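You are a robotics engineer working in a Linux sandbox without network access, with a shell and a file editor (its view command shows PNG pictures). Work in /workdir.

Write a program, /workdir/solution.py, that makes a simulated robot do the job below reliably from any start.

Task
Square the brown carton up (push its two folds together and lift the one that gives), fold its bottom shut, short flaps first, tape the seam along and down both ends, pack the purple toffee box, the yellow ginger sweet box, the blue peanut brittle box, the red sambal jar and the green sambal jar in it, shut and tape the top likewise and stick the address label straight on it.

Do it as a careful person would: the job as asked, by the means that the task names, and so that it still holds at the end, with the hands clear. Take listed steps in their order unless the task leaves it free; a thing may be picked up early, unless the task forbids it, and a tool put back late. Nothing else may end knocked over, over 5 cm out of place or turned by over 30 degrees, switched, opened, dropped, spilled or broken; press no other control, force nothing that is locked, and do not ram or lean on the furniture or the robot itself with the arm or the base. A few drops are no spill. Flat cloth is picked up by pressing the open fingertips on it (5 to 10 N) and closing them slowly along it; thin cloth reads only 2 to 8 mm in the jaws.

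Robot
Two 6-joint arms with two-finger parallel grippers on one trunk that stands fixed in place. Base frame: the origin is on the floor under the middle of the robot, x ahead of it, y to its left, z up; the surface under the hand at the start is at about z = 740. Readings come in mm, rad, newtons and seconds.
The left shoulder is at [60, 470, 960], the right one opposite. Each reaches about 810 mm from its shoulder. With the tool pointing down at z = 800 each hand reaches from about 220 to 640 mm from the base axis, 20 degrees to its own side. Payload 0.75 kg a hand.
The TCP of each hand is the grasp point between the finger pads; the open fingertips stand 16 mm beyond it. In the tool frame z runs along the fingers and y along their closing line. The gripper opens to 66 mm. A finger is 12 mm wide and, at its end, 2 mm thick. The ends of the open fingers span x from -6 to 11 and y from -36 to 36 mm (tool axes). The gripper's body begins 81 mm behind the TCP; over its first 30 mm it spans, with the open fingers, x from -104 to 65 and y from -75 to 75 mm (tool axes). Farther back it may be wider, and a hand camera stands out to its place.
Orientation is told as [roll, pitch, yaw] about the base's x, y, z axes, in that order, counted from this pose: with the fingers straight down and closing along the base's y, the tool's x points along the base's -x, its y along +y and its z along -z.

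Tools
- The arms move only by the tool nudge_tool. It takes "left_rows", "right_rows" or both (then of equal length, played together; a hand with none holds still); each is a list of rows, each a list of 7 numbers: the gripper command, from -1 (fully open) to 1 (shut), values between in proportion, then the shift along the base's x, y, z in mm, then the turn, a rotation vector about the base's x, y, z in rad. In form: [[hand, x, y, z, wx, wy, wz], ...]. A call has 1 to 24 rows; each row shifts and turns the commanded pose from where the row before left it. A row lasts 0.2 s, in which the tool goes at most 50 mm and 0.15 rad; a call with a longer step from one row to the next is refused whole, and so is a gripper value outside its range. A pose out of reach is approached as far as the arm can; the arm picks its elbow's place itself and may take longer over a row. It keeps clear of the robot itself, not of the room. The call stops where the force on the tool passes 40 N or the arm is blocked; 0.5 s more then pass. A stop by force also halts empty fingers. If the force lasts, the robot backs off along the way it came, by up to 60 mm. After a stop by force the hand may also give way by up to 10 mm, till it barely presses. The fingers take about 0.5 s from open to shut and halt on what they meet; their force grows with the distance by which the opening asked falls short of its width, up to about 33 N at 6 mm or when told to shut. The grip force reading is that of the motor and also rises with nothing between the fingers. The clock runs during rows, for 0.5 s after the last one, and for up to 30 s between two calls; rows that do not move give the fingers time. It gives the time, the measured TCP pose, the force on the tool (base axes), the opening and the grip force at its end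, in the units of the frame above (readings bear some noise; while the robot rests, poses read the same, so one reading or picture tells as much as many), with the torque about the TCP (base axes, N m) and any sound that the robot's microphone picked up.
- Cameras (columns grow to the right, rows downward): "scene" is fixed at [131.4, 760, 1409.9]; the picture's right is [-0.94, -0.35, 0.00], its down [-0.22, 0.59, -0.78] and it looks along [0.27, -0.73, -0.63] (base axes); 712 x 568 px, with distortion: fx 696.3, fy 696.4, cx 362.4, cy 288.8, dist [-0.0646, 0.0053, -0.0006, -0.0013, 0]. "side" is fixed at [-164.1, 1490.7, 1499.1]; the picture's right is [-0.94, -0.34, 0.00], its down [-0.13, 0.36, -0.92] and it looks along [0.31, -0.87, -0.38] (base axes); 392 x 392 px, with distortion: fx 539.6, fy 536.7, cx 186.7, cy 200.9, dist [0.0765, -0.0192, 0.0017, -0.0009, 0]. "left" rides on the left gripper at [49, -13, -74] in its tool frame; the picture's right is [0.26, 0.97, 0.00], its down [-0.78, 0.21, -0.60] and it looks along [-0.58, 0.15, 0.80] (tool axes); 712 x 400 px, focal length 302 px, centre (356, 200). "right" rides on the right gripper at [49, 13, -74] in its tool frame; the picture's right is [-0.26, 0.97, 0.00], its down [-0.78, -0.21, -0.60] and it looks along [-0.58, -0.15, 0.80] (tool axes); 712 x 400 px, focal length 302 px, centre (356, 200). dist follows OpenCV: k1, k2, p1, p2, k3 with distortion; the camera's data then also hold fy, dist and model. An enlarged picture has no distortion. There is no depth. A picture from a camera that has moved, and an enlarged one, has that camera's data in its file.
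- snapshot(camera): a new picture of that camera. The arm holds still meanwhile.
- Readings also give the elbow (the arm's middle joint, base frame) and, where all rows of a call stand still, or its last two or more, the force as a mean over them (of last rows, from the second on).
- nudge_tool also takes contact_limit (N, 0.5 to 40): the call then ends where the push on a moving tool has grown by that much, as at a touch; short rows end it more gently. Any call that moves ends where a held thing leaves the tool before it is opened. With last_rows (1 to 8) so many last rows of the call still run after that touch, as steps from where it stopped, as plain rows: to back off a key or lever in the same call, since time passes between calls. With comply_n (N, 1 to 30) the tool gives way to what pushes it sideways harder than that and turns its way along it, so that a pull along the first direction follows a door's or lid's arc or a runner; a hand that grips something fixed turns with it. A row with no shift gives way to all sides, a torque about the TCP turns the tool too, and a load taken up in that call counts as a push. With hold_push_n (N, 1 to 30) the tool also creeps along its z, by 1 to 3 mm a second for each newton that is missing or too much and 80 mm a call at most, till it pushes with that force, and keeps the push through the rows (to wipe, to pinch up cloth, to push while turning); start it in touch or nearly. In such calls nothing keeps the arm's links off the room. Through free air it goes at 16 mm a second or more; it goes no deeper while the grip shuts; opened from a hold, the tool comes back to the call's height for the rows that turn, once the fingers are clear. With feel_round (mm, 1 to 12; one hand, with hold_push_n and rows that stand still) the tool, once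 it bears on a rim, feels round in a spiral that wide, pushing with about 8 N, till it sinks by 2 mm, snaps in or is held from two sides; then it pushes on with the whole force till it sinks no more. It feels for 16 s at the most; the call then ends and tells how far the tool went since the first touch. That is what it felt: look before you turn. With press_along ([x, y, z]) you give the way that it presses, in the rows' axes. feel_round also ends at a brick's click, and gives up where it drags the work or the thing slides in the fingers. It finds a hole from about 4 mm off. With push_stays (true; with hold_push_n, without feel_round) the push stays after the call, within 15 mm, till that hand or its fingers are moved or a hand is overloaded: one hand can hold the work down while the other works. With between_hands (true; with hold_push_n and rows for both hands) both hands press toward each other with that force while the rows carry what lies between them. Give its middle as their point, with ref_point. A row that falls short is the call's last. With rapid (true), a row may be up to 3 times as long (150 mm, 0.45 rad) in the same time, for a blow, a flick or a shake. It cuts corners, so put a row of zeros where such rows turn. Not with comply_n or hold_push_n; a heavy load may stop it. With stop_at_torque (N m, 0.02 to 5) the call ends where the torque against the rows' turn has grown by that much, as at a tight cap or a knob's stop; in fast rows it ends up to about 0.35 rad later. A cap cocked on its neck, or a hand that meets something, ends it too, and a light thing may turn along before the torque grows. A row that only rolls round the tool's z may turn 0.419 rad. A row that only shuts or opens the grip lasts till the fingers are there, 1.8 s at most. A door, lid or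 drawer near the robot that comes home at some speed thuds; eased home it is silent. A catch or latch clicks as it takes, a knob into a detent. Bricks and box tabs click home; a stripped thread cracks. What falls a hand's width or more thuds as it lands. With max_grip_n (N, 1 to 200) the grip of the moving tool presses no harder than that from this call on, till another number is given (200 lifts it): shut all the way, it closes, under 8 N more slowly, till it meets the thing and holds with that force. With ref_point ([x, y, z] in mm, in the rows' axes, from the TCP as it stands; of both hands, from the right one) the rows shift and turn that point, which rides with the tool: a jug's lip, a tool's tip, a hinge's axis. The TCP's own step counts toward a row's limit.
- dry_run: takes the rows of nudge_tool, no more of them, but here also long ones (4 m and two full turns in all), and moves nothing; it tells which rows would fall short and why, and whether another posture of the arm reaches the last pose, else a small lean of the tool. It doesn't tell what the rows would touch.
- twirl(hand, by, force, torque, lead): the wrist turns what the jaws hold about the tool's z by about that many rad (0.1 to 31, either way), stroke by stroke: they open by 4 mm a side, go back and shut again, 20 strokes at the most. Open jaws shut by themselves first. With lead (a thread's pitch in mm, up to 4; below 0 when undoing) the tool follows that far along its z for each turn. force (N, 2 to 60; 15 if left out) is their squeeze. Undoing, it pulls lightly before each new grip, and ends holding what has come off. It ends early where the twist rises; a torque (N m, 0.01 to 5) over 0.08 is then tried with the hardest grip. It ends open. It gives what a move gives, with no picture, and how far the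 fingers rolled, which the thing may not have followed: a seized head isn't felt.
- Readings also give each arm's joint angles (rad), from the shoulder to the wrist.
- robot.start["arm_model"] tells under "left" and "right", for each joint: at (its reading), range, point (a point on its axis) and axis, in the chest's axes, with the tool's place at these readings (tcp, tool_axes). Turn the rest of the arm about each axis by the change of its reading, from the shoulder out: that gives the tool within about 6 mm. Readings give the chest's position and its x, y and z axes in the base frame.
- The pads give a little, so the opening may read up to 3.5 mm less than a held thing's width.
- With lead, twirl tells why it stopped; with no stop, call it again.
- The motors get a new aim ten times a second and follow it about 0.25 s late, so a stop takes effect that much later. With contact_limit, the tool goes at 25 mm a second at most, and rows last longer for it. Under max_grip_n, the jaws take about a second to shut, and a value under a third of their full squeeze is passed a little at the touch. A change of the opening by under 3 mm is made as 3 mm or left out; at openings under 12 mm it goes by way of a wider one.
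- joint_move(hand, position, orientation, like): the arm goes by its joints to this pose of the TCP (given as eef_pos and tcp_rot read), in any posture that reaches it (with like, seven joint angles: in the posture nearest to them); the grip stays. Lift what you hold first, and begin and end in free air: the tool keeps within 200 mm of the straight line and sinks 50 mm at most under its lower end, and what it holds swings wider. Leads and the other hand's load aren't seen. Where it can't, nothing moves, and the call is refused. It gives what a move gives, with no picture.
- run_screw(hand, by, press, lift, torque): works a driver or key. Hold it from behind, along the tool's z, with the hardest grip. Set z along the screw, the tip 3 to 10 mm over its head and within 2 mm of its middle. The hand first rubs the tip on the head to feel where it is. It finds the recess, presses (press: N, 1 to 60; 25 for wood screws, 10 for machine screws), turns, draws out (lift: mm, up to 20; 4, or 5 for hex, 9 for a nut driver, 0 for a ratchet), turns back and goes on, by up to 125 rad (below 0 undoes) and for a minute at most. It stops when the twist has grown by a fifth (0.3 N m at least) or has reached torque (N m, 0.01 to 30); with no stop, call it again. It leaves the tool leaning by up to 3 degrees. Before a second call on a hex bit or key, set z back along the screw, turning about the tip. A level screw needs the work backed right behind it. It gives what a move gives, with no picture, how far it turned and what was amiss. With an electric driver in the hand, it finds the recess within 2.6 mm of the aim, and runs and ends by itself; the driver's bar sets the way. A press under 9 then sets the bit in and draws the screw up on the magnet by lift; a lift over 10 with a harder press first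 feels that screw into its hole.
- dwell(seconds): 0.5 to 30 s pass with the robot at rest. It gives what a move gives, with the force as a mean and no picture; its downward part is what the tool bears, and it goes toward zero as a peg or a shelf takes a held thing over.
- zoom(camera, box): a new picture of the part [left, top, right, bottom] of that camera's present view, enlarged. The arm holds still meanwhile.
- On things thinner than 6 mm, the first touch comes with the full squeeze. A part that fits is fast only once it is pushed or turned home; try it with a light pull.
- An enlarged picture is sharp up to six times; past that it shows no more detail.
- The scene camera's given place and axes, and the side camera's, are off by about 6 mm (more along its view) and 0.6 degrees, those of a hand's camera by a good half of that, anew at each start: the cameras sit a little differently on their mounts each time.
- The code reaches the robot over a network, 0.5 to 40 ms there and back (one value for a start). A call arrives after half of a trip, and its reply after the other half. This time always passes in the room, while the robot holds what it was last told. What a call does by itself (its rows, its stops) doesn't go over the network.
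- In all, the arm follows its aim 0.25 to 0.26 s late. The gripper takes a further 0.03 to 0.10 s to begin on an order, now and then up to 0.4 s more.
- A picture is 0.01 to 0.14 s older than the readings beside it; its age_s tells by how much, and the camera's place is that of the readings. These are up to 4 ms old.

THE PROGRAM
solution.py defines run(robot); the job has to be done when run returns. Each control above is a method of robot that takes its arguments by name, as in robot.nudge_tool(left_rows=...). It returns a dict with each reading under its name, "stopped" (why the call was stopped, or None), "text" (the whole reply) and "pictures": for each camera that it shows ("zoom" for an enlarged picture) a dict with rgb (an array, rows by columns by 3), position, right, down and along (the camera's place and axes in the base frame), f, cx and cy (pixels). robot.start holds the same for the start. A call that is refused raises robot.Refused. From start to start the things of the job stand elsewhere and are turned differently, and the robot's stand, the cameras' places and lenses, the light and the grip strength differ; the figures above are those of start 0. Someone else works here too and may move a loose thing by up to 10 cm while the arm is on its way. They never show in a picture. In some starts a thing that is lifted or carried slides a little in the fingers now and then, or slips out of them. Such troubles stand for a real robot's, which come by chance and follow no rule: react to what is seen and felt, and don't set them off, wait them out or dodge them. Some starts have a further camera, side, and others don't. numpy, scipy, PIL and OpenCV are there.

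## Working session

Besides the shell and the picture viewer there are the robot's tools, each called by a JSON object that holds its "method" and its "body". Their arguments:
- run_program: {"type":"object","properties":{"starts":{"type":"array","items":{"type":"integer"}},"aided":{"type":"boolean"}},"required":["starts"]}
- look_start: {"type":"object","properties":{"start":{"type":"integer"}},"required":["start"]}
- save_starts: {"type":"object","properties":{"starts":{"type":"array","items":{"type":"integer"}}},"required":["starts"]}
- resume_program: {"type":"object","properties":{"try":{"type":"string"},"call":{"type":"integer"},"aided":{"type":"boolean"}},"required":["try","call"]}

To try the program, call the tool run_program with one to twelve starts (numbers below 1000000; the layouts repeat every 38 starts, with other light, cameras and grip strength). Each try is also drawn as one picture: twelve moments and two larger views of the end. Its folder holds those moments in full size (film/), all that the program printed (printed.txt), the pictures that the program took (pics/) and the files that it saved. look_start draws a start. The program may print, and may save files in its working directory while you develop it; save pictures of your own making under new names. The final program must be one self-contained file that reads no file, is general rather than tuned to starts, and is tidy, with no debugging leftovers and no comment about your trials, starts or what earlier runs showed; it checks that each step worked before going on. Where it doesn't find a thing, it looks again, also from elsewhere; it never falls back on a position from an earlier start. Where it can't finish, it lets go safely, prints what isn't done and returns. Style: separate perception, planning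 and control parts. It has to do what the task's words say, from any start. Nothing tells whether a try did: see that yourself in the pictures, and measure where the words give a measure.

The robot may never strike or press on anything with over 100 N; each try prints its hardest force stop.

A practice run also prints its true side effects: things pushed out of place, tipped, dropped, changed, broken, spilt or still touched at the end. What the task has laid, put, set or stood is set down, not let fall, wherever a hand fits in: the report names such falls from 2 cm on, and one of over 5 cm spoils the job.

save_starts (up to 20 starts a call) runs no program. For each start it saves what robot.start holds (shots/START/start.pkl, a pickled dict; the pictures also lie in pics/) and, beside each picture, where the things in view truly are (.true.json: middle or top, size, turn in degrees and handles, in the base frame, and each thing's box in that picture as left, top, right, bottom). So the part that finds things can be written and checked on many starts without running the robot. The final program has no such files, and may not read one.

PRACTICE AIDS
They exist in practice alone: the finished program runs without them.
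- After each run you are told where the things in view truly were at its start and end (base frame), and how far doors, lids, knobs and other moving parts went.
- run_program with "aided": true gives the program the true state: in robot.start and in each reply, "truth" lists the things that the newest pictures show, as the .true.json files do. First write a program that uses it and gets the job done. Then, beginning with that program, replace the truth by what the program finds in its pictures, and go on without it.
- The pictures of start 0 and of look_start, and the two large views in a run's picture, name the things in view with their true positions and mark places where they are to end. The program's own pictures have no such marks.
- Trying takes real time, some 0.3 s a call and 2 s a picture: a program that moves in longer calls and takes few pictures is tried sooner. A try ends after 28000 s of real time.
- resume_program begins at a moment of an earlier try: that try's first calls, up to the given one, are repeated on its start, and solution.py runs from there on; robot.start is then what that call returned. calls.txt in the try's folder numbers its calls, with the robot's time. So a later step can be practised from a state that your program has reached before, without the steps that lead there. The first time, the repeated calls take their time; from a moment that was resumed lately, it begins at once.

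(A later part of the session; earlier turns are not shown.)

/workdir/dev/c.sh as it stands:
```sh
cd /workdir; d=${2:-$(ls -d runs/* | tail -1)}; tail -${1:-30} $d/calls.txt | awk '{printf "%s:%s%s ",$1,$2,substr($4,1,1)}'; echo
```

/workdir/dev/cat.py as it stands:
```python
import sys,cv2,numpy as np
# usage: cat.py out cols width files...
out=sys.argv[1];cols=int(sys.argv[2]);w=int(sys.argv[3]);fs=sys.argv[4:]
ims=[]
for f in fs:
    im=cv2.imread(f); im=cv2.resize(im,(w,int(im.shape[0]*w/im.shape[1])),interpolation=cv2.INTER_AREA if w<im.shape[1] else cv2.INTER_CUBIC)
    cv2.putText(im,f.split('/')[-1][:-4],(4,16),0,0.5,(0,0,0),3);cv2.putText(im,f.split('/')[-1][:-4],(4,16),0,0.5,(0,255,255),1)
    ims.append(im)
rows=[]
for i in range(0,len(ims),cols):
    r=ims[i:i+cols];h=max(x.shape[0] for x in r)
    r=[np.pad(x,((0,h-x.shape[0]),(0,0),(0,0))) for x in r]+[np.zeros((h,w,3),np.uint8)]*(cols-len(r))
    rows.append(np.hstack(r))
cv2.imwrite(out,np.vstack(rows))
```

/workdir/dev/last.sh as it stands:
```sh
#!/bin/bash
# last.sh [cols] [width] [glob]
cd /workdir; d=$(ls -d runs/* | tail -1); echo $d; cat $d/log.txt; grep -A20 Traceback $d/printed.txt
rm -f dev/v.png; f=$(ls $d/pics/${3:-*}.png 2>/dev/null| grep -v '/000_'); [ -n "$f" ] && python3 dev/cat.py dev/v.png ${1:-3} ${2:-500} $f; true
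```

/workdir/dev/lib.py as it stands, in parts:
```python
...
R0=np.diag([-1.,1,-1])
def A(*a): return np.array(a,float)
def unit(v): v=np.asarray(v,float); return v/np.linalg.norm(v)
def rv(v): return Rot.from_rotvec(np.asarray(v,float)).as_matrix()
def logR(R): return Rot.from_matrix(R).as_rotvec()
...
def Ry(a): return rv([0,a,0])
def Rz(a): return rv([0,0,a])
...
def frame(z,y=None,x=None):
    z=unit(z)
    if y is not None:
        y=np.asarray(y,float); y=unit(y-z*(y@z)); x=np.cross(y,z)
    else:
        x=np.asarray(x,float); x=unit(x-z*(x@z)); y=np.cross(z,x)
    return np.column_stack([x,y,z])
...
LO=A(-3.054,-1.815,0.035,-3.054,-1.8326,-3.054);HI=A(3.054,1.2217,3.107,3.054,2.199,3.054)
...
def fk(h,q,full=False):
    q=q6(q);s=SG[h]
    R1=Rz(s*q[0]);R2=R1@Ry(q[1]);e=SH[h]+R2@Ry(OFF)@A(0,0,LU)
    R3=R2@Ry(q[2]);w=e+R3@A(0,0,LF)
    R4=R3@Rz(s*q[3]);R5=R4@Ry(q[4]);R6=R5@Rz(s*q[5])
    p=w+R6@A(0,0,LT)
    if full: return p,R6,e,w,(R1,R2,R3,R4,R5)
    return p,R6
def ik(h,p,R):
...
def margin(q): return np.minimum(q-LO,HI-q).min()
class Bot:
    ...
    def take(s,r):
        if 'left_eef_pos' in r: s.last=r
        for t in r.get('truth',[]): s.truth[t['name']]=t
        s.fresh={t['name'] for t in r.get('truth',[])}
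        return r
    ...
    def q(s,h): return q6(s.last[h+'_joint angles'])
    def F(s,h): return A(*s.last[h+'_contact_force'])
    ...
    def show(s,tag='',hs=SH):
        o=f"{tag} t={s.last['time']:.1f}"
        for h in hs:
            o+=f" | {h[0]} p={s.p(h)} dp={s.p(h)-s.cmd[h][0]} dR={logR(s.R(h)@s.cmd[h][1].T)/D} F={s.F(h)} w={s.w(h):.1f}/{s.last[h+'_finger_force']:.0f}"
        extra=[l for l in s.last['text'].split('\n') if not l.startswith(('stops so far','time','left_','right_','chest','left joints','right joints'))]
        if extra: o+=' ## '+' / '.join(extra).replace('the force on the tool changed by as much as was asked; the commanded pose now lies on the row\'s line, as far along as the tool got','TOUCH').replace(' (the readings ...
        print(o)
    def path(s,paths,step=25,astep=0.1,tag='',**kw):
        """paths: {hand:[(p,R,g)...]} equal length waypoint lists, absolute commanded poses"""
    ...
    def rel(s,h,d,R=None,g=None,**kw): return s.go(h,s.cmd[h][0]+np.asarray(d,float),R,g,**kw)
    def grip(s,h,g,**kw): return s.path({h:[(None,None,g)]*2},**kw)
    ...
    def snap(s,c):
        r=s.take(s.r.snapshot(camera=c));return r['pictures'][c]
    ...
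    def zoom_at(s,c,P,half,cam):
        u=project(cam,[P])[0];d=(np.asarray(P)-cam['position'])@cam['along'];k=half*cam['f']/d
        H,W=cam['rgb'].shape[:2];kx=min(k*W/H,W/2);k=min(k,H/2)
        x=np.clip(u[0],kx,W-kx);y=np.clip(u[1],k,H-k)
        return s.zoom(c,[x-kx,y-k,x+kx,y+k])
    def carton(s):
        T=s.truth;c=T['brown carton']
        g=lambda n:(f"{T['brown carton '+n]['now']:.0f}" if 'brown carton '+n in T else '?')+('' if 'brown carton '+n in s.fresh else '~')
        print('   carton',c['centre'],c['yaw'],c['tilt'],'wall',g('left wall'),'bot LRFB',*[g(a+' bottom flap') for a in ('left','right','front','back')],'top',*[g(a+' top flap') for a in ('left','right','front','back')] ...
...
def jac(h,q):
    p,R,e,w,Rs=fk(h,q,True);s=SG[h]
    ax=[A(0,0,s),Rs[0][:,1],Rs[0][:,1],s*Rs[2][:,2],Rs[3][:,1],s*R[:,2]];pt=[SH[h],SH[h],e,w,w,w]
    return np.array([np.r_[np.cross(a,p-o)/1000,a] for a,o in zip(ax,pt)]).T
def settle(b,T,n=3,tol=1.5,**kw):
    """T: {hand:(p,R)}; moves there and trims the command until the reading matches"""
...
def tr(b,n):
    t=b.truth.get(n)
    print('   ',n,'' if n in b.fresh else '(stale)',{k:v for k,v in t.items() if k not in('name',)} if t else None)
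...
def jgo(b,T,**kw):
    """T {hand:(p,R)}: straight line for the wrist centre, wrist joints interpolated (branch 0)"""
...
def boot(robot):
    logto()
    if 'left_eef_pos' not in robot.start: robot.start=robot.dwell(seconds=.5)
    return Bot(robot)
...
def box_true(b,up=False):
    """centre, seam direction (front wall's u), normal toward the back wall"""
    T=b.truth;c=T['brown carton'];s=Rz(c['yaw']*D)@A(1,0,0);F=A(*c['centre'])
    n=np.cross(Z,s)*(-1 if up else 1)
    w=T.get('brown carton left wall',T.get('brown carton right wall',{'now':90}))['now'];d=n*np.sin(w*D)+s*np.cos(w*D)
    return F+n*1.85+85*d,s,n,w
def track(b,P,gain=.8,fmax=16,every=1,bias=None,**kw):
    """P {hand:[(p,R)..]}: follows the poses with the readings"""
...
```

View /workdir/dev/v.png

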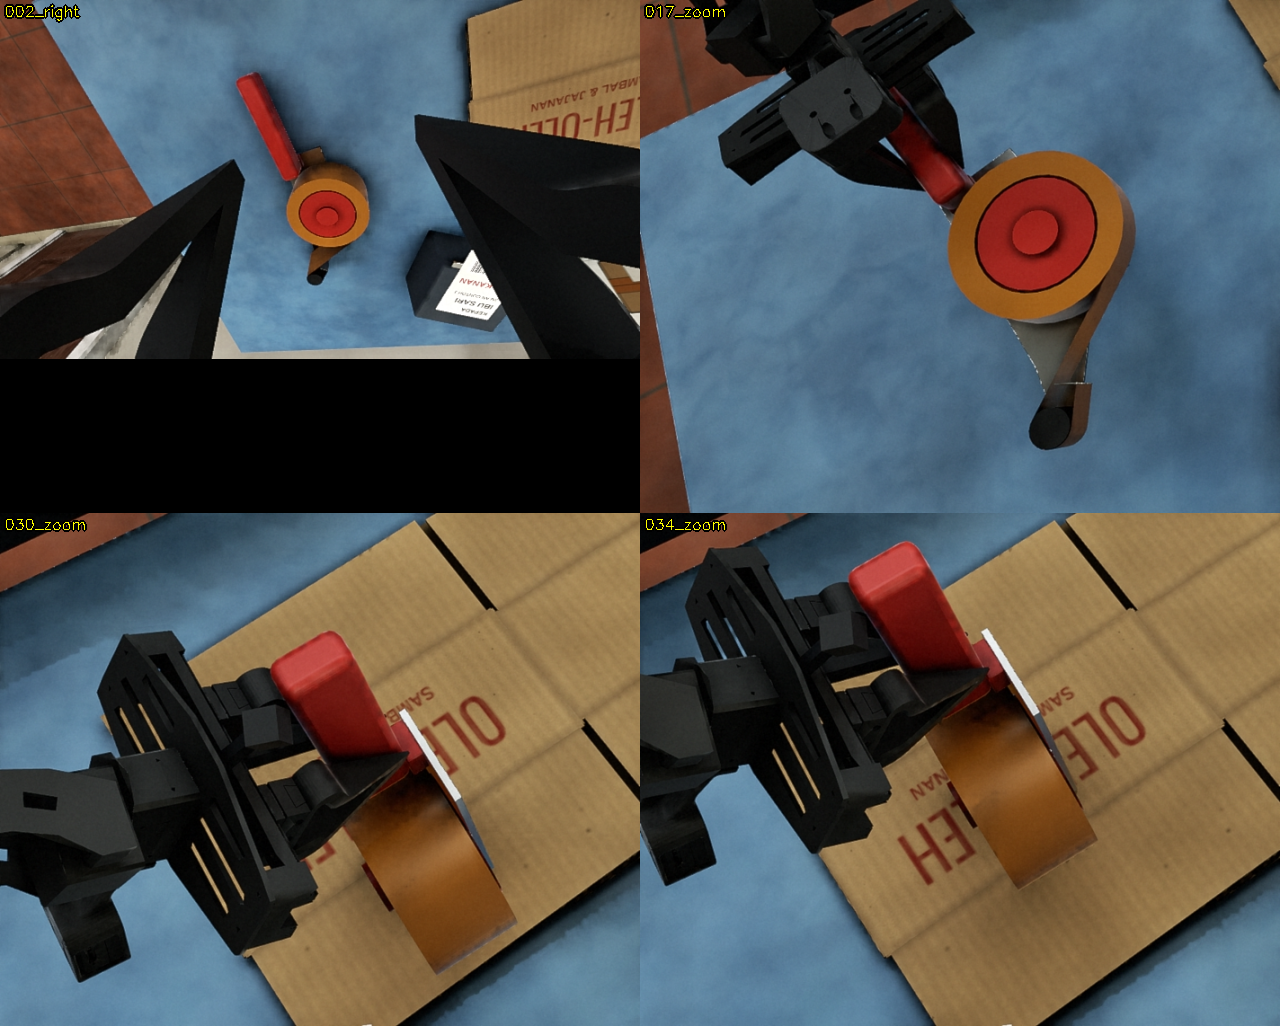

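```bash
cd /workdir; cat >> dev/lib.py <<'E'
def gun_T(be,gp=(-50,-17,0)):
    """tool axes and TCP in the gun frame"""
    return frame(A(np.sin(be),0,-np.cos(be)),y=A(0,1,0)),A(*gp)
ROLLER=A(141,-50,0)
def gun_tool(P,phi,s,T):
    """tool pose that puts the roller at P, gx turned phi from straight down toward +s"""
    gx=-Z*np.cos(phi)+s*np.sin(phi);gy=s*np.cos(phi)+Z*np.sin(phi);G=np.column_stack([gx,gy,np.cross(gx,gy)])
    return P+G@(T[1]-ROLLER),G@T[0]
E
cat > dev/t1.py <<'E'
from lib import *
for be in (17,30,45):
  for yaw,M in ((-44,A(357,-42,876)),(-60,A(380,-60,876)),(-90,A(420,-100,876)),(-20,A(400,-60,876))):
    s=Rz(yaw*D)@A(1,0,0);T=gun_T(be*D,(-45,-17,0))
    W=[(136,-5,-15),(136,65,-15),(100,67,0),(0,67,30),(-136,67,55),(-136,-5,55),(-136,-5,30)]
    print(be,yaw,end=' ')
    for a,z,ph in W:
        p,R=gun_tool(M+s*a+Z*z,ph*D,s,T);S=ik('right',p,R)
        print((np.round(S[0][3:]/D).astype(int),round(margin(S[0]),1)) if S else None,end='')
    print()
E
cd dev; python3 t1.py | sed 's/array//g;s/np.float64//g;s/  */ /g'
```

```text
17 -44 (([111, 30, 73]), (1.1))(([88, 28, 99]), (1.2))(([ 74, 9, 104]), (1.2))(([ -87, 36, -114]), (1.1))(([ -85, 64, -138]), (0.6))(([ -90, 63, -126]), (0.5))(([ -89, 50, -104]), (0.8))
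17 -60 (([145, 20, 45]), (0.5))(([101, 11, 91]), (1.0))(([-79, 12, -97]), (1.1))(([ -82, 52, -115]), (1.0))None(([ -81, 74, -145]), (0.2))(([ -80, 62, -113]), (0.6))
17 -90 (([-110, 36, -39]), (0.7))(([-86, 33, -67]), (0.8))(([-80, 52, -84]), (1.1))(([ -76, 78, -119]), (0.7))NoneNoneNone
17 -20 (([ 79, 55, 100]), (0.6))(([ 72, 58, 114]), (0.6))(([74, 45, 96]), (0.9))(([116, 7, 31]), (1.0))(([-111, 41, -112]), (1.1))(([-124, 47, -95]), (0.9))(([-133, 24, -71]), (0.7))
30 -44 (([ 70, 31, 113]), (1.1))(([ 53, 37, 133]), (0.7))(([ 17, 25, 160]), (0.3))(([ -62, 47, -137]), (0.7))(([ -73, 78, -153]), (0.4))(([ -76, 75, -141]), (0.4))(([ -68, 58, -124]), (0.8))
30 -60 (([ 70, 16, 119]), (1.0))(([ 39, 24, 152]), (0.4))(([ -23, 25, -153]), (0.4))(([ -63, 62, -132]), (0.7))NoneNone(([ -64, 72, -130]), (0.5))
30 -90 (([-73, 24, -78]), (0.8))(([ -48, 31, -106]), (0.9))(([ -58, 54, -104]), (1.2))(([ -64, 89, -132]), (0.6))NoneNoneNone
30 -20 (([ 59, 63, 119]), (0.5))(([ 54, 71, 133]), (0.5))(([ 50, 52, 119]), (0.9))(([-17, 16, 165]), (0.2))(([ -87, 50, -133]), (0.7))(([ -98, 51, -116]), (1.0))(([ -81, 26, -120]), (1.0))
45 -44 (([ 40, 45, 141]), (0.6))(([ 34, 56, 151]), (0.4))(([ 7, 48, 170]), (0.1))(([ -47, 65, -152]), (0.4))NoneNone(([ -51, 74, -141]), (0.6))
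45 -60 (([ 32, 34, 156]), (0.3))(([ 25, 46, 166]), (0.2))(([ -10, 47, -166]), (0.2))(([ -49, 79, -146]), (0.5))NoneNoneNone
45 -90 (([ -21, 29, -131]), (0.8))(([ -15, 42, -139]), (0.6))(([ -36, 62, -124]), (0.9))NoneNoneNoneNone
45 -20 (([ 42, 84, 140]), (0.3))None(([ 30, 69, 137]), (0.7))(([-25, 39, 173]), (0.0))(([ -70, 65, -147]), (0.5))(([ -77, 61, -134]), (0.7))(([ -51, 42, -149]), (0.5))
```

```bash
cd /workdir; cat >> dev/lib.py <<'E'
def softik(h,q,p,R,pt=np.zeros(3),wr=150.,lam=8.):
    """joints near q that put tool point pt where (p,R) has it and the axes nearly so"""
    q0=q.copy();q=q.copy();P=p+R@pt
    for i in range(25):
        pp,RR=fk(h,q);J=jac(h,q);r=RR@pt
        Jp=J[:3]*1000+np.cross(J[3:].T,r).T
        Am=np.vstack([Jp,wr*J[3:],lam*np.eye(6)]);e=np.r_[P-pp-r,wr*logR(R@RR.T),lam*(q0-q)]
        d=np.linalg.lstsq(Am,e,rcond=None)[0];q=np.clip(q+d*min(1,.3/max(np.abs(d).max(),1e-9)),LO+.05,HI-.05)
        if np.abs(d).max()<1e-4: break
    return q
def qpath(b,Q,**kw):
    """Q {hand:[q..]}: joint-space polyline as tool rows"""
    n=len(next(iter(Q.values())));cur={h:b.qc.get(h,b.q(h)) for h in Q};W={h:[] for h in Q}
    for i in range(n):
        k=max(int(np.abs(Q[h][i]-cur[h]).max()/.09)+1 for h in Q)
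        for h in Q:
            W[h]+=[fk(h,cur[h]+(Q[h][i]-cur[h])*(j+1)/k) for j in range(k)];cur[h]=Q[h][i]
    r=b.path(W,**{**dict(step=45,astep=.14),**kw})
    for h in Q: b.qc[h]=b.q(h) if r['stopped'] else cur[h]
    return r
Bot.qc={}
E
cat > solution.py <<'E'
import sys;sys.path.insert(0,'/workdir/dev')
from lib import *
def run(robot):
    b=boot(robot);cam=b.snap('scene')
    M,s,n,w=box_true(b);h='left';R=frame(-unit(Z-s*.6),y=n);T=M-s*70+Z*54-R@A(2,0,16)+A(-2,-2,0)
    b.g[h]=-1;b.g['right']=-1;settle(b,{h:(T+Z*75,R)},n=1);b.snap(h);b.quiet=True
    track(b,{h:[(T+Z*z,R) for z in (55,40,25,12,4,0,-3)]},fmax=20);b.quiet=False;b.show();b.zoom_at('scene',M+Z*50,200,cam);b.carton();b.snap(h)
    h='right'
    jgo(b,{h:(A(330,-440,1000),Ry(10*D)@R0)});b.snap(h)
    g=b.truth['red tape gun'];G=A(*g['centre']);gx=Rz(g['yaw']*D)@A(1,0,0);gy=np.cross(Z,gx)
    be=30*D
    R=frame(-Z*np.cos(be)+gx*np.sin(be),y=gy);P=G-gx*42-gy*17-Z*5
    b.g[h]=-.5;settle(b,{h:(P-R[:,2]*80,R)},n=1)
    settle(b,{h:(P,R)},n=2)
    b.grip(h,1);b.snap(h)
    b.rel(h,Z*120,step=10);b.take(robot.dwell(seconds=1));b.show();b.snap(h);tr(b,'red tape gun')
E
```

```text
(no output)
```

{"method": "resume_program", "body": {"try": "043_start3", "call": 158, "aided": true}}

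```text
start 3: the program crashed; ended at 346 s after 15 calls; force stops 0; side effects: paket back bottom is still touched; paket front bottom is still touched; picture: runs/044_start3/film.png
truly, at the start (base frame, mm): brown carton middle [414.0, -7.0, 742.0], turned -85.0 degrees; purple toffee box middle [335.0, 192.0, 756.0], turned -92.0 degrees; brown carton inside top [370.0, -11.0, 828.0], turned -85.0 degrees; yellow ginger sweet box middle [447.0, 317.0, 755.0], turned -151.0 degrees; blue peanut brittle box middle [524.0, 213.0, 757.0], turned 12.0 degrees; red sambal jar middle [260.0, 163.0, 770.0], turned -19.0 degrees; green sambal jar middle [258.0, 315.0, 770.0], turned 127.0 degrees; address label middle [623.0, -304.0, 815.0], turned -113.0 degrees; brown carton front bottom flap middle [321.0, -16.0, 742.0], turned to 0.0 degrees (shut 90.0, open 0.0); brown carton left bottom flap middle [321.0, 20.0, 749.0], turned to 0.0 degrees (shut 90.0, open 0.0); brown carton back bottom flap middle [337.0, -185.0, 752.0], turned to 0.0 degrees (shut 90.0, open 0.0); brown carton left wall middle [411.0, 28.0, 749.0], turned to 2.0 degrees (shut 90.0, open 0.0); brown carton back wall middle [430.0, -176.0, 752.0], turned to 178.0 degrees (shut 90.0, open 0.0); brown carton right bottom flap middle [344.0, -219.0, 745.0], turned to -0.0 degrees (shut 90.0, open 0.0); brown carton right wall middle [433.0, -211.0, 745.0], turned to 2.0 degrees (shut 90.0, open 0.0); brown carton front top flap middle [507.0, 2.0, 742.0], turned to 0.0 degrees (shut 90.0, open 0.0)
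truly, at the end (base frame, mm): brown carton middle [302.0, -93.0, 876.0], turned -46.0 degrees; purple toffee box middle [324.0, 254.0, 756.0], turned -82.0 degrees; brown carton inside top [364.0, -33.0, 921.0], turned -46.0 degrees; yellow ginger sweet box middle [447.0, 317.0, 755.0], turned -151.0 degrees; blue peanut brittle box middle [529.0, 245.0, 757.0], turned 3.0 degrees; red sambal jar middle [236.0, 169.0, 770.0], turned -17.0 degrees; green sambal jar middle [258.0, 315.0, 770.0], turned 127.0 degrees; address label middle [623.0, -304.0, 815.0], turned -113.0 degrees; brown carton left bottom flap middle [311.0, 20.0, 923.0], turned to 90.0 degrees (shut 90.0, open 0.0); brown carton front bottom flap middle [333.0, -63.0, 931.0], turned to 85.0 degrees (shut 90.0, open 0.0); brown carton left wall middle [282.0, 52.0, 876.0], turned to 87.7 degrees (shut 90.0, open 0.0); brown carton back bottom flap middle [400.0, -7.0, 927.0], turned to 90.3 degrees (shut 90.0, open 0.0); brown carton back wall middle [431.0, 23.0, 876.0], turned to 92.3 degrees (shut 90.0, open 0.0); brown carton right bottom flap middle [423.0, -90.0, 922.0], turned to 92.2 degrees (shut 90.0, open 0.0); brown carton left top flap middle [282.0, 52.0, 787.0], turned to 1.2 degrees (shut 90.0, open 0.0); brown carton front top flap middle [302.0, -93.0, 783.0], turned to -0.1 degrees (shut 90.0, open 0.0)
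truly, parts that move: brown carton front bottom flap turns from 90 (shut) to 0 (open) degrees: 0 at the start, -1.2 to 85 on the way, 85 at the end; brown carton left bottom flap turns from 90 (shut) to 0 (open) degrees: 0 at the start, 0 to 90.5 on the way, 90 at the end; brown carton back bottom flap turns from 90 (shut) to 0 (open) degrees: 0 at the start, -1.4 to 90.3 on the way, 90.3 at the end; brown carton left wall turns from 90 (shut) to 0 (open) degrees: 2 at the start, 2 to 87.7 on the way, 87.7 at the end; brown carton back wall turns from 90 (shut) to 0 (open) degrees: 178 at the start, 91.4 to 178 on the way, 92.3 at the end; brown carton right bottom flap turns from 90 (shut) to 0 (open) degrees: -0 at the start, -0 to 92.3 on the way, 92.2 at the end; brown carton right wall turns from 90 (shut) to 0 (open) degrees: 2 at the start, 2 to 88.6 on the way, 87.7 at the end; brown carton front top flap turns from 90 (shut) to 0 (open) degrees: 0 at the start, -0.4 to 8.4 on the way, -0.1 at the end
Traceback (most recent call last):
  File "solution.py", line 10, in run
    g=b.truth['red tape gun'];G=A(*g['centre']);gx=Rz(g['yaw']*D)@A(1,0,0);gy=np.cross(Z,gx)
      ~~~~~~~^^^^^^^^^^^^^^^^
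KeyError: 'red tape gun'
```

```bash
cd /workdir; bash dev/last.sh 3 440 '*[tm]' | cut -c1-250; bash dev/c.sh 12
```

```text
runs/044_start3
 t=335.9 | l p=[ 313.4   14.4 1029. ] dp=[ 2.8 -1.5  9.3] dR=[-0.5 -0.9 -0.4] F=[ 2.1 -2.   0.2] w=66.0/0
 t=336.6 | l p=[ 312.1   17.7 1022.8] dp=[ 3.9  0.5 11.4] dR=[-0.2 -1.3 -0.1] F=[ 2.4 -3.7  0. ] w=66.0/0
 t=341.8 | l p=[310.5  14.3 945.9] dp=[ 0.7 -8.2 42.5] dR=[-4.1 -3.3 -0.8] F=[-3.7  3.2 16.9] w=65.0/0 | r p=[ 226.3 -183.2 1047.2] dp=[-1.7 -1.5 -1.2] dR=[-0.2  0.1  0.1] F=[1.4 1.3 0.3] w=36.0/0
   carton [302.0, -93.0, 876.0] -46.0 90 wall 88 bot LRFB 90 92 85 90 top 1 ?~ -0 2~
 t=345.6 | r p=[ 323.2 -439.9 1000.7] dp=[-6.8  0.1  0.7] dR=[ 0.9  1.  -0.1] F=[-2.  -0.5 -1.1] w=66.0/0
Traceback (most recent call last):
  File "solution.py", line 10, in run
    g=b.truth['red tape gun'];G=A(*g['centre']);gx=Rz(g['yaw']*D)@A(1,0,0);gy=np.cross(Z,gx)
      ~~~~~~~^^^^^^^^^^^^^^^^
KeyError: 'red tape gun'
162:336.6s 163:337.3n 164:338.2n 165:339.0n 166:339.7n 167:340.4n 168:341.1n 169:341.8n 170:341.9z 171:341.9s 172:345.6n 173:345.6s 
```

```bash
cd /workdir; cat > solution.py <<'E'
import sys;sys.path.insert(0,'/workdir/dev')
from lib import *
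def run(robot):
    b=boot(robot);cam=b.snap('scene');h='right';tr(b,'red tape gun')
    G=A(457,-500,769);gx=Rz(9*D)@A(1,0,0);gy=np.cross(Z,gx)
    be=30*D
    R=frame(-Z*np.cos(be)+gx*np.sin(be),y=gy);P=G-gx*44-gy*17-Z*5
    b.g[h]=-1;settle(b,{h:(P-R[:,2]*80,R)},n=1);b.snap(h);tr(b,'red tape gun')
    settle(b,{h:(P,R)},n=2)
    b.grip(h,1);b.snap(h)
    b.rel(h,Z*120,step=10);b.take(robot.dwell(seconds=1));b.show();b.snap(h);tr(b,'red tape gun')
E
```

```text
(no output)
```

View /workdir/dev/v.png

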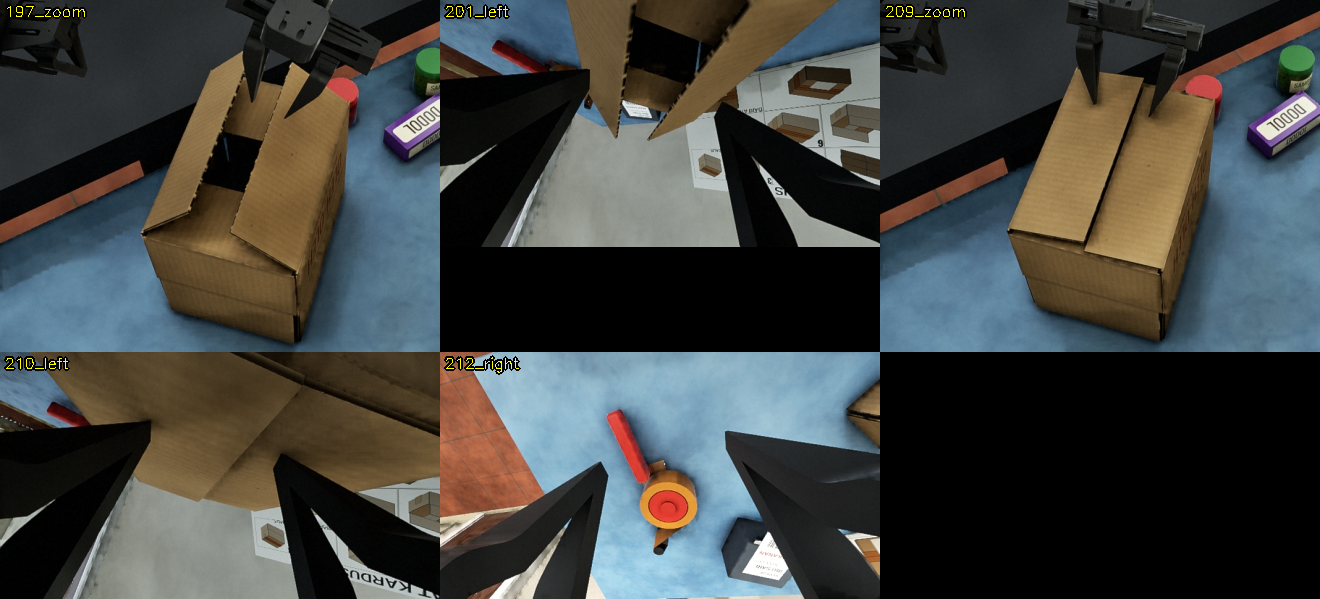

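{"method": "resume_program", "body": {"try": "044_start3", "call": 172, "aided": true}}

```text
start 3: the program ran to its end; ended at 357 s after 11 calls; force stops 0; side effects: paket back bottom is still touched; paket front bottom is still touched; paket gun is still touched; picture: runs/045_start3/film.png
truly, at the start (base frame, mm): brown carton middle [414.0, -7.0, 742.0], turned -85.0 degrees; purple toffee box middle [335.0, 192.0, 756.0], turned -92.0 degrees; brown carton inside top [370.0, -11.0, 828.0], turned -85.0 degrees; yellow ginger sweet box middle [447.0, 317.0, 755.0], turned -151.0 degrees; blue peanut brittle box middle [524.0, 213.0, 757.0], turned 12.0 degrees; red sambal jar middle [260.0, 163.0, 770.0], turned -19.0 degrees; green sambal jar middle [258.0, 315.0, 770.0], turned 127.0 degrees; address label middle [623.0, -304.0, 815.0], turned -113.0 degrees; brown carton front bottom flap middle [321.0, -16.0, 742.0], turned to 0.0 degrees (shut 90.0, open 0.0); brown carton left bottom flap middle [321.0, 20.0, 749.0], turned to 0.0 degrees (shut 90.0, open 0.0); brown carton back bottom flap middle [337.0, -185.0, 752.0], turned to 0.0 degrees (shut 90.0, open 0.0); brown carton left wall middle [411.0, 28.0, 749.0], turned to 2.0 degrees (shut 90.0, open 0.0); brown carton back wall middle [430.0, -176.0, 752.0], turned to 178.0 degrees (shut 90.0, open 0.0); brown carton right bottom flap middle [344.0, -219.0, 745.0], turned to -0.0 degrees (shut 90.0, open 0.0); brown carton right wall middle [433.0, -211.0, 745.0], turned to 2.0 degrees (shut 90.0, open 0.0); brown carton front top flap middle [507.0, 2.0, 742.0], turned to 0.0 degrees (shut 90.0, open 0.0)
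truly, at the end (base frame, mm): brown carton middle [302.0, -93.0, 876.0], turned -46.0 degrees; purple toffee box middle [324.0, 254.0, 756.0], turned -82.0 degrees; brown carton inside top [364.0, -33.0, 921.0], turned -46.0 degrees; yellow ginger sweet box middle [447.0, 317.0, 755.0], turned -151.0 degrees; blue peanut brittle box middle [529.0, 245.0, 757.0], turned 3.0 degrees; red sambal jar middle [236.0, 169.0, 770.0], turned -17.0 degrees; green sambal jar middle [258.0, 315.0, 770.0], turned 127.0 degrees; address label middle [623.0, -304.0, 815.0], turned -113.0 degrees; brown carton left bottom flap middle [311.0, 20.0, 923.0], turned to 90.1 degrees (shut 90.0, open 0.0); red tape gun middle [451.0, -488.0, 867.0], turned 13.0 degrees; brown carton front bottom flap middle [333.0, -63.0, 931.0], turned to 85.0 degrees (shut 90.0, open 0.0); brown carton back bottom flap middle [400.0, -7.0, 927.0], turned to 90.3 degrees (shut 90.0, open 0.0); brown carton back wall middle [431.0, 23.0, 876.0], turned to 92.3 degrees (shut 90.0, open 0.0); brown carton right bottom flap middle [423.0, -91.0, 922.0], turned to 92.2 degrees (shut 90.0, open 0.0); brown carton front top flap middle [302.0, -94.0, 783.0], turned to -0.1 degrees (shut 90.0, open 0.0); brown carton back top flap middle [430.0, 22.0, 783.0], turned to 1.6 degrees (shut 90.0, open 0.0)
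truly, parts that move: brown carton front bottom flap turns from 90 (shut) to 0 (open) degrees: 0 at the start, 0 to 85 on the way, 85 at the end; brown carton left bottom flap turns from 90 (shut) to 0 (open) degrees: 0 at the start, 0 to 90.1 on the way, 90.1 at the end; brown carton back bottom flap turns from 90 (shut) to 0 (open) degrees: 0 at the start, 0 to 90.3 on the way, 90.3 at the end; brown carton left wall turns from 90 (shut) to 0 (open) degrees: 2 at the start, 2 to 2 on the way, 2 at the end; brown carton back wall turns from 90 (shut) to 0 (open) degrees: 178 at the start, 92.3 to 178 on the way, 92.3 at the end; brown carton right bottom flap turns from 90 (shut) to 0 (open) degrees: -0 at the start, -0 to 92.2 on the way, 92.2 at the end; brown carton right wall turns from 90 (shut) to 0 (open) degrees: 2 at the start, 2 to 87.7 on the way, 87.7 at the end; brown carton front top flap turns from 90 (shut) to 0 (open) degrees: 0 at the start, -0.4 to 1.2 on the way, -0.1 at the end
```

```bash
cd /workdir; bash dev/last.sh 2 500 '*right' | cut -c1-250; bash dev/c.sh 12
```

```text
runs/045_start3
    red tape gun (stale) None
 t=348.1 | r p=[ 381.2 -529.1  836.9] dp=[4.5 0.8 3.6] dR=[-0.4 -0.5  0.7] F=[ 0.1 -0.7 -0.3] w=66.0/0
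 t=348.8 | r p=[ 377.1 -530.   833.8] dp=[4.5 0.7 3.8] dR=[-0.2 -0.9  0.5] F=[-0.9 -0.8 -0.3] w=66.0/0
    red tape gun  {'centre': [457.0, -500.0, 769.0], 'size': [307.0, 125.0, 58.0], 'yaw': 9.0, 'tilt': 0, 'foot_top_z': [740.0, 798.0], 'handles': [[367.0, -532.0, 769.0]]}
 t=350.1 | r p=[ 413.  -523.8  765.4] dp=[-3.2 -0.1  1.4] dR=[-0.1  0.4  0.1] F=[-1.2 -0.7  1.1] w=66.0/0
 t=350.8 | r p=[ 417.4 -523.9  764.2] dp=[-1.7 -0.3  1.5] dR=[-0.4  0.1 -0.3] F=[-1.6  0.1  0.5] w=66.0/0
 t=352.1 | r p=[ 418.4 -524.   764.2] dp=[-0.7 -0.4  1.5] dR=[ 0.  -0.  -0.2] F=[-0.6  0.4  1.1] w=22.4/26
 t=355.1 | r p=[ 412.3 -521.3  869.5] dp=[ -6.8   2.3 -13.2] dR=[0.6 2.  0.6] F=[-0.5  0.8 -5. ] w=21.8/26
 t=356.6 | l p=[310.5  14.3 945.8] dp=[0.  0.1 0. ] dR=[-0.1 -0.  -0.1] F=[-2.6  1.9 16.5] w=65.0/0 | r p=[ 412.5 -521.4  870. ] dp=[ -6.6   2.2 -12.7] dR=[0.5 2.  0.6] F=[-0.3 -0.3 -6.4] w=21.8/26
    red tape gun  {'centre': [451.0, -488.0, 867.0], 'size': [307.0, 125.0, 58.0], 'yaw': 13.0, 'tilt': 9, 'foot_top_z': [812.0, 923.0], 'handles': [[365.0, -526.0, 883.0]]}
172:345.6n 173:345.6s 174:348.1n 175:348.8n 176:348.8s 177:350.1n 178:350.8n 179:352.1n 180:352.2s 181:355.1n 182:356.6d 183:356.6s 
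```

```bash
cd /workdir; cat > dev/gun.py <<'E'
from lib import *
def gun_true(b,T):
    g=b.truth['red tape gun'];C=A(*g['centre']);G=b.R('right')@T[0].T
    d=unit(C-A(*g['handles'][0]));d0=G@unit([93.6,17,0]);G=rv(np.cross(d0,d))@G
    return C+G@ROLLER,G
def rep(b,T,M,s,n,tag=''):
    P,G=gun_true(b,T);p,R=b.p('right'),b.R('right');Pr=p+R@T[0].T@(ROLLER-T[1]);B=np.array([s,n,Z])
    print(tag,'roller true',B@(P-M),'read',B@(Pr-M),'gx',B@G[:,0]*57.3,'F',B@b.F('right'),'w',b.w('right'),'red tape gun' in b.fresh,b.truth['red tape gun']['yaw'],b.truth['red tape gun']['tilt'],'q',b.q('right')/D)
    return P-Pr
def roll_to(b,T,pts,s,**kw):
    """pts [(P,phi)]"""
    h='right';q=b.qc.get(h,b.q(h));Q=[];pt=T[0].T@(ROLLER-T[1])
    for P,ph in pts:
        q=softik(h,q,*gun_tool(P,ph*D,s,T),pt=pt);Q.append(q)
    return qpath(b,{h:Q},**kw)
E
cat > solution.py <<'E'
import sys;sys.path.insert(0,'/workdir/dev')
from gun import *
def run(robot):
    b=boot(robot);cam=b.snap('scene');h='right';b.g[h]=1
    M,s,n,w=box_true(b);T=gun_T(23*D,(-44,-17,-5))
    b.rel(h,Z*170-A(60,0,0))
    p,R=gun_tool(M+s*200+Z*80,0,s,T);q=ik(h,p,R)[0];print(q/D,b.q(h)/D)
    b.qc={};qpath(b,{h:[q]});b.snap(h);b.snap('scene');rep(b,T,M,s,n)
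    roll_to(b,T,[(M+s*175+Z*z,0) for z in (60,40,20,0)],s);b.snap(h);b.zoom_at('scene',M+s*130+Z*60,200,cam);rep(b,T,M,s,n)
E
```

```text
(no output)
```

{"method": "resume_program", "body": {"try": "045_start3", "call": 182, "aided": true}}

```text
start 3: the program ran to its end; ended at 369 s after 9 calls; force stops 0; side effects: paket back bottom is still touched; paket front bottom is still touched; paket gun is still touched; paket gun does not stay where it was left; picture: runs/046_start3/film.png
truly, at the start (base frame, mm): brown carton middle [414.0, -7.0, 742.0], turned -85.0 degrees; purple toffee box middle [335.0, 192.0, 756.0], turned -92.0 degrees; brown carton inside top [370.0, -11.0, 828.0], turned -85.0 degrees; yellow ginger sweet box middle [447.0, 317.0, 755.0], turned -151.0 degrees; blue peanut brittle box middle [524.0, 213.0, 757.0], turned 12.0 degrees; red sambal jar middle [260.0, 163.0, 770.0], turned -19.0 degrees; green sambal jar middle [258.0, 315.0, 770.0], turned 127.0 degrees; address label middle [623.0, -304.0, 815.0], turned -113.0 degrees; brown carton front bottom flap middle [321.0, -16.0, 742.0], turned to 0.0 degrees (shut 90.0, open 0.0); brown carton left bottom flap middle [321.0, 20.0, 749.0], turned to 0.0 degrees (shut 90.0, open 0.0); brown carton back bottom flap middle [337.0, -185.0, 752.0], turned to 0.0 degrees (shut 90.0, open 0.0); brown carton left wall middle [411.0, 28.0, 749.0], turned to 2.0 degrees (shut 90.0, open 0.0); brown carton back wall middle [430.0, -176.0, 752.0], turned to 178.0 degrees (shut 90.0, open 0.0); brown carton right bottom flap middle [344.0, -219.0, 745.0], turned to -0.0 degrees (shut 90.0, open 0.0); brown carton right wall middle [433.0, -211.0, 745.0],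 turned to 2.0 degrees (shut 90.0, open 0.0); brown carton front top flap middle [507.0, 2.0, 742.0], turned to 0.0 degrees (shut 90.0, open 0.0)
truly, at the end (base frame, mm): brown carton middle [302.0, -93.0, 876.0], turned -46.0 degrees; purple toffee box middle [324.0, 254.0, 756.0], turned -82.0 degrees; brown carton inside top [364.0, -33.0, 921.0], turned -46.0 degrees; yellow ginger sweet box middle [447.0, 317.0, 755.0], turned -151.0 degrees; blue peanut brittle box middle [529.0, 245.0, 757.0], turned 3.0 degrees; red sambal jar middle [236.0, 169.0, 770.0], turned -17.0 degrees; green sambal jar middle [258.0, 315.0, 770.0], turned 127.0 degrees; address label middle [623.0, -304.0, 815.0], turned -113.0 degrees; brown carton left bottom flap middle [311.0, 20.0, 923.0], turned to 90.1 degrees (shut 90.0, open 0.0); red tape gun middle [535.0, -189.0, 1017.0], turned 22.0 degrees; brown carton front bottom flap middle [333.0, -63.0, 931.0], turned to 85.0 degrees (shut 90.0, open 0.0); brown carton left wall middle [282.0, 52.0, 876.0], turned to 87.7 degrees (shut 90.0, open 0.0); brown carton back bottom flap middle [400.0, -7.0, 927.0], turned to 90.3 degrees (shut 90.0, open 0.0); brown carton back wall middle [431.0, 23.0, 876.0], turned to 92.3 degrees (shut 90.0, open 0.0); brown carton right bottom flap middle [423.0, -91.0, 922.0], turned to 92.2 degrees (shut 90.0, open 0.0); brown carton left top flap middle [283.0, 51.0, 787.0], turned to 1.2 degrees (shut 90.0, open 0.0)
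truly, parts that move: brown carton front bottom flap turns from 90 (shut) to 0 (open) degrees: 0 at the start, 0 to 85 on the way, 85 at the end; brown carton left bottom flap turns from 90 (shut) to 0 (open) degrees: 0 at the start, 0 to 90.1 on the way, 90.1 at the end; brown carton back bottom flap turns from 90 (shut) to 0 (open) degrees: 0 at the start, 0 to 90.3 on the way, 90.3 at the end; brown carton left wall turns from 90 (shut) to 0 (open) degrees: 2 at the start, 2 to 87.7 on the way, 87.7 at the end; brown carton back wall turns from 90 (shut) to 0 (open) degrees: 178 at the start, 92.3 to 178 on the way, 92.3 at the end; brown carton right bottom flap turns from 90 (shut) to 0 (open) degrees: -0 at the start, -0 to 92.2 on the way, 92.2 at the end; brown carton right wall turns from 90 (shut) to 0 (open) degrees: 2 at the start, 2 to 2 on the way, 2 at the end; brown carton front top flap turns from 90 (shut) to 0 (open) degrees: 0 at the start, -0.1 to 0 on the way, -0.1 at the end
```

```bash
cd /workdir; bash dev/last.sh 3 500 | cut -c1-250; bash dev/c.sh 12
```

```text
runs/046_start3
 t=358.8 | r p=[ 359.5 -521.7 1039.6] dp=[ 7.1 -0.7 -0.3] dR=[ 0.  -0.1  0.1] F=[ 0.8 -0.4 -5.7] w=21.8/26
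[ 22.8   2.2  95.1  50.2  25.7 124.2] [-18.7 -26.3 124.   16.1  58.2 -33.8]
 t=366.0 | r p=[ 542.4 -204.7 1136.1] dp=[10.2 -5.4 -4.9] dR=[-3.4  4.6  1.5] F=[-2.8 -2.1 -5.2] w=21.8/26
 roller true [216.9  23.7  65.3] read [208.8 -15.6  77. ] gx [  4.1   6.4 -56.8] F [-0.4 -3.5 -5.2] w 21.8 True 18.0 97 q [ 21.1   5.4  88.7  41.4  34.1 132.3]
 t=368.6 | r p=[ 526.1 -184.1 1066.9] dp=[10.1 -3.8  5.6] dR=[-2.3  3.6  1.3] F=[-0.9 -0.3 -2.6] w=21.8/26
 roller true [185.9  31.3  -1.7] read [182.3  -9.5   7.5] gx [  3.3   8.2 -56.6] F [-0.4 -0.9 -2.6] w 21.8 True 22.0 98 q [ 24.9   6.3 101.6  59.6  21.5 113.3]
180:352.2s 181:355.1n 182:356.6d 183:356.6s 184:358.8n 185:364.1n 186:366.0n 187:366.0s 188:366.0s 189:368.6n 190:368.6s 191:368.6z 
```

View /workdir/dev/v.png

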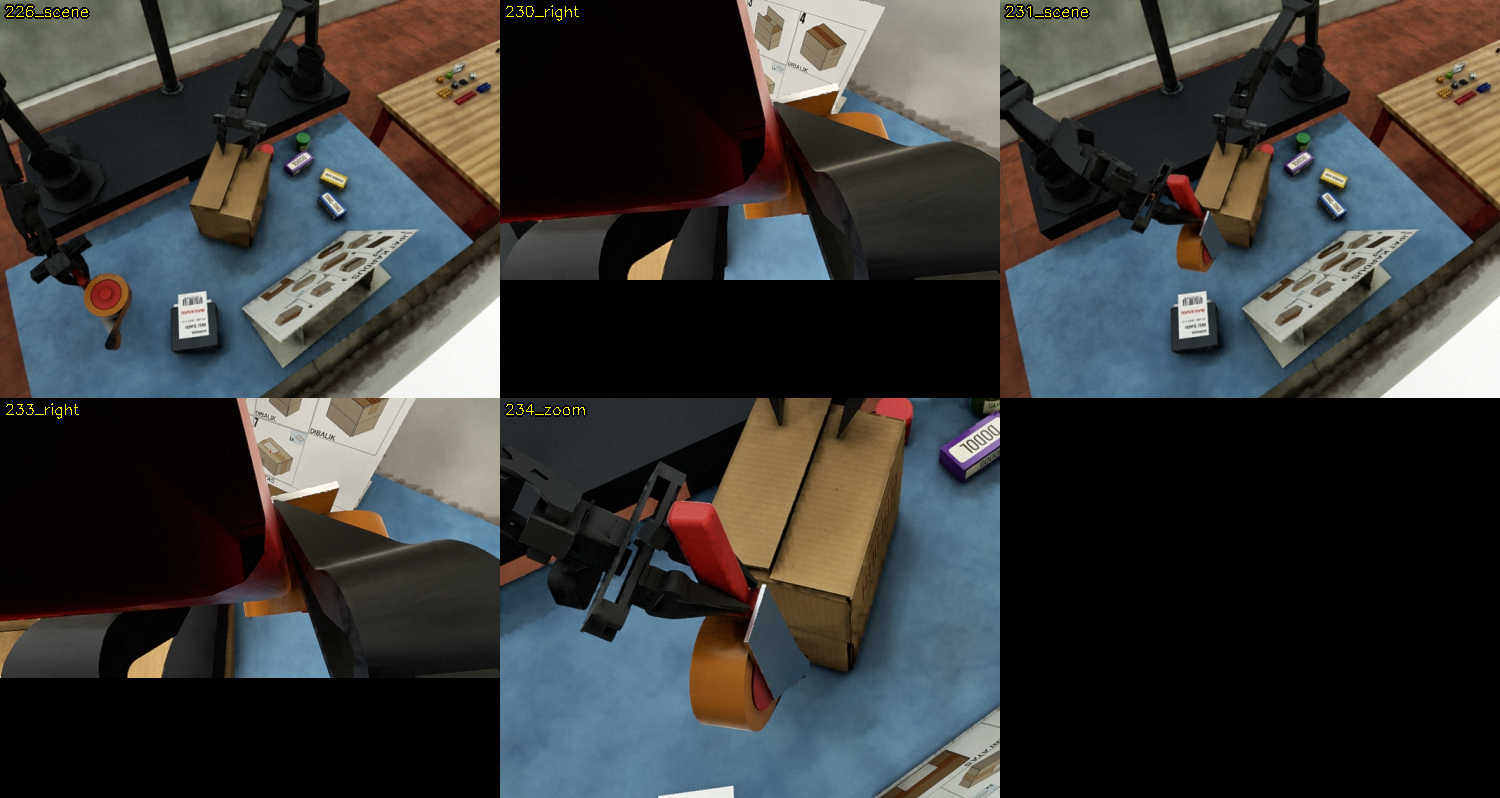

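```bash
cd /workdir; cat > solution.py <<'E'
import sys;sys.path.insert(0,'/workdir/dev')
from gun import *
def run(robot):
    b=boot(robot);cam=b.snap('scene');h='right';b.g[h]=1;b.quiet=True
    M,s,n,w=box_true(b);T=gun_T(16*D,(-44,-17,-5));b.qc={};B=np.array([s,n,Z])
    off=np.zeros(3)
    def go(pts,tag=''):
        r=roll_to(b,T,[(M+s*a+Z*z+off,ph) for a,z,ph in pts],s)
        if r['stopped']: print('STOP',r['stopped'])
        b.zoom_at('scene',M+s*90+Z*80,220,cam);rep(b,T,M,s,n,str(pts[-1]));b.carton()
        return gun_true(b,T)[0]-(M+s*pts[-1][0]+Z*pts[-1][1])
    off-=go([(160,-10,-8)]);off-=go([(150,-10,-8)]);print(B@off)
    go([(140,-10,-8),(130,-10,-8)])
    go([(120,-10,-8)])
    go([(120,z,-8) for z in (0,10,20)])
    go([(120,z,-8) for z in (30,40,50)])
    go([(120,58,-8),(112,62,-8),(100,60,-8)])
    go([(80,56,0),(60,56,8)])
E
```

```text
(no output)
```

{"method": "resume_program", "body": {"try": "046_start3", "call": 189, "aided": true}}

```text
start 3: the program ran to its end; ended at 381 s after 17 calls; force stops 0; side effects: paket back bottom is still touched; paket gun is still touched; picture: runs/047_start3/film.png
truly, at the start (base frame, mm): brown carton middle [414.0, -7.0, 742.0], turned -85.0 degrees; purple toffee box middle [335.0, 192.0, 756.0], turned -92.0 degrees; brown carton inside top [370.0, -11.0, 828.0], turned -85.0 degrees; yellow ginger sweet box middle [447.0, 317.0, 755.0], turned -151.0 degrees; blue peanut brittle box middle [524.0, 213.0, 757.0], turned 12.0 degrees; red sambal jar middle [260.0, 163.0, 770.0], turned -19.0 degrees; green sambal jar middle [258.0, 315.0, 770.0], turned 127.0 degrees; address label middle [623.0, -304.0, 815.0], turned -113.0 degrees; brown carton front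 bottom flap middle [321.0, -16.0, 742.0], turned to 0.0 degrees (shut 90.0, open 0.0); brown carton left bottom flap middle [321.0, 20.0, 749.0], turned to 0.0 degrees (shut 90.0, open 0.0); brown carton back bottom flap middle [337.0, -185.0, 752.0], turned to 0.0 degrees (shut 90.0, open 0.0); brown carton left wall middle [411.0, 28.0, 749.0], turned to 2.0 degrees (shut 90.0, open 0.0); brown carton back wall middle [430.0, -176.0, 752.0], turned to 178.0 degrees (shut 90.0, open 0.0); brown carton right bottom flap middle [344.0, -219.0, 745.0], turned to -0.0 degrees (shut 90.0, open 0.0); brown carton right wall middle [433.0, -211.0, 745.0], turned to 2.0 degrees (shut 90.0, open 0.0); brown carton front top flap middle [507.0, 2.0, 742.0], turned to 0.0 degrees (shut 90.0, open 0.0)
truly, at the end (base frame, mm): brown carton middle [303.0, -93.0, 876.0], turned -46.0 degrees; purple toffee box middle [324.0, 254.0, 756.0], turned -82.0 degrees; brown carton inside top [365.0, -33.0, 921.0], turned -46.0 degrees; yellow ginger sweet box middle [447.0, 317.0, 755.0], turned -151.0 degrees; blue peanut brittle box middle [529.0, 245.0, 757.0], turned 3.0 degrees; red sambal jar middle [236.0, 169.0, 770.0], turned -17.0 degrees; green sambal jar middle [258.0, 315.0, 770.0], turned 127.0 degrees; address label middle [623.0, -304.0, 815.0], turned -113.0 degrees; brown carton left bottom flap middle [311.0, 20.0, 923.0], turned to 90.2 degrees (shut 90.0, open 0.0); red tape gun middle [400.0, -124.0, 1088.0], turned 12.0 degrees; brown carton front bottom flap middle [334.0, -63.0, 928.0], turned to 89.4 degrees (shut 90.0, open 0.0); brown carton left wall middle [282.0, 52.0, 876.0], turned to 87.7 degrees (shut 90.0, open 0.0); brown carton back bottom flap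 middle [401.0, -7.0, 927.0], turned to 90.3 degrees (shut 90.0, open 0.0); brown carton back wall middle [432.0, 23.0, 876.0], turned to 92.3 degrees (shut 90.0, open 0.0); brown carton right bottom flap middle [423.0, -90.0, 922.0], turned to 92.2 degrees (shut 90.0, open 0.0); brown carton left top flap middle [283.0, 52.0, 787.0], turned to 1.2 degrees (shut 90.0, open 0.0)
truly, parts that move: brown carton front bottom flap turns from 90 (shut) to 0 (open) degrees: 0 at the start, 0 to 89.4 on the way, 89.4 at the end; brown carton left bottom flap turns from 90 (shut) to 0 (open) degrees: 0 at the start, 0 to 90.2 on the way, 90.2 at the end; brown carton back bottom flap turns from 90 (shut) to 0 (open) degrees: 0 at the start, 0 to 90.3 on the way, 90.3 at the end; brown carton left wall turns from 90 (shut) to 0 (open) degrees: 2 at the start, 2 to 87.7 on the way, 87.7 at the end; brown carton back wall turns from 90 (shut) to 0 (open) degrees: 178 at the start, 92.3 to 178 on the way, 92.3 at the end; brown carton right bottom flap turns from 90 (shut) to 0 (open) degrees: -0 at the start, -0 to 92.2 on the way, 92.2 at the end; brown carton right wall turns from 90 (shut) to 0 (open) degrees: 2 at the start, 2 to 87.7 on the way, 87.7 at the end; brown carton front top flap turns from 90 (shut) to 0 (open) degrees: 0 at the start, -0.1 to 0 on the way, -0.1 at the end
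```

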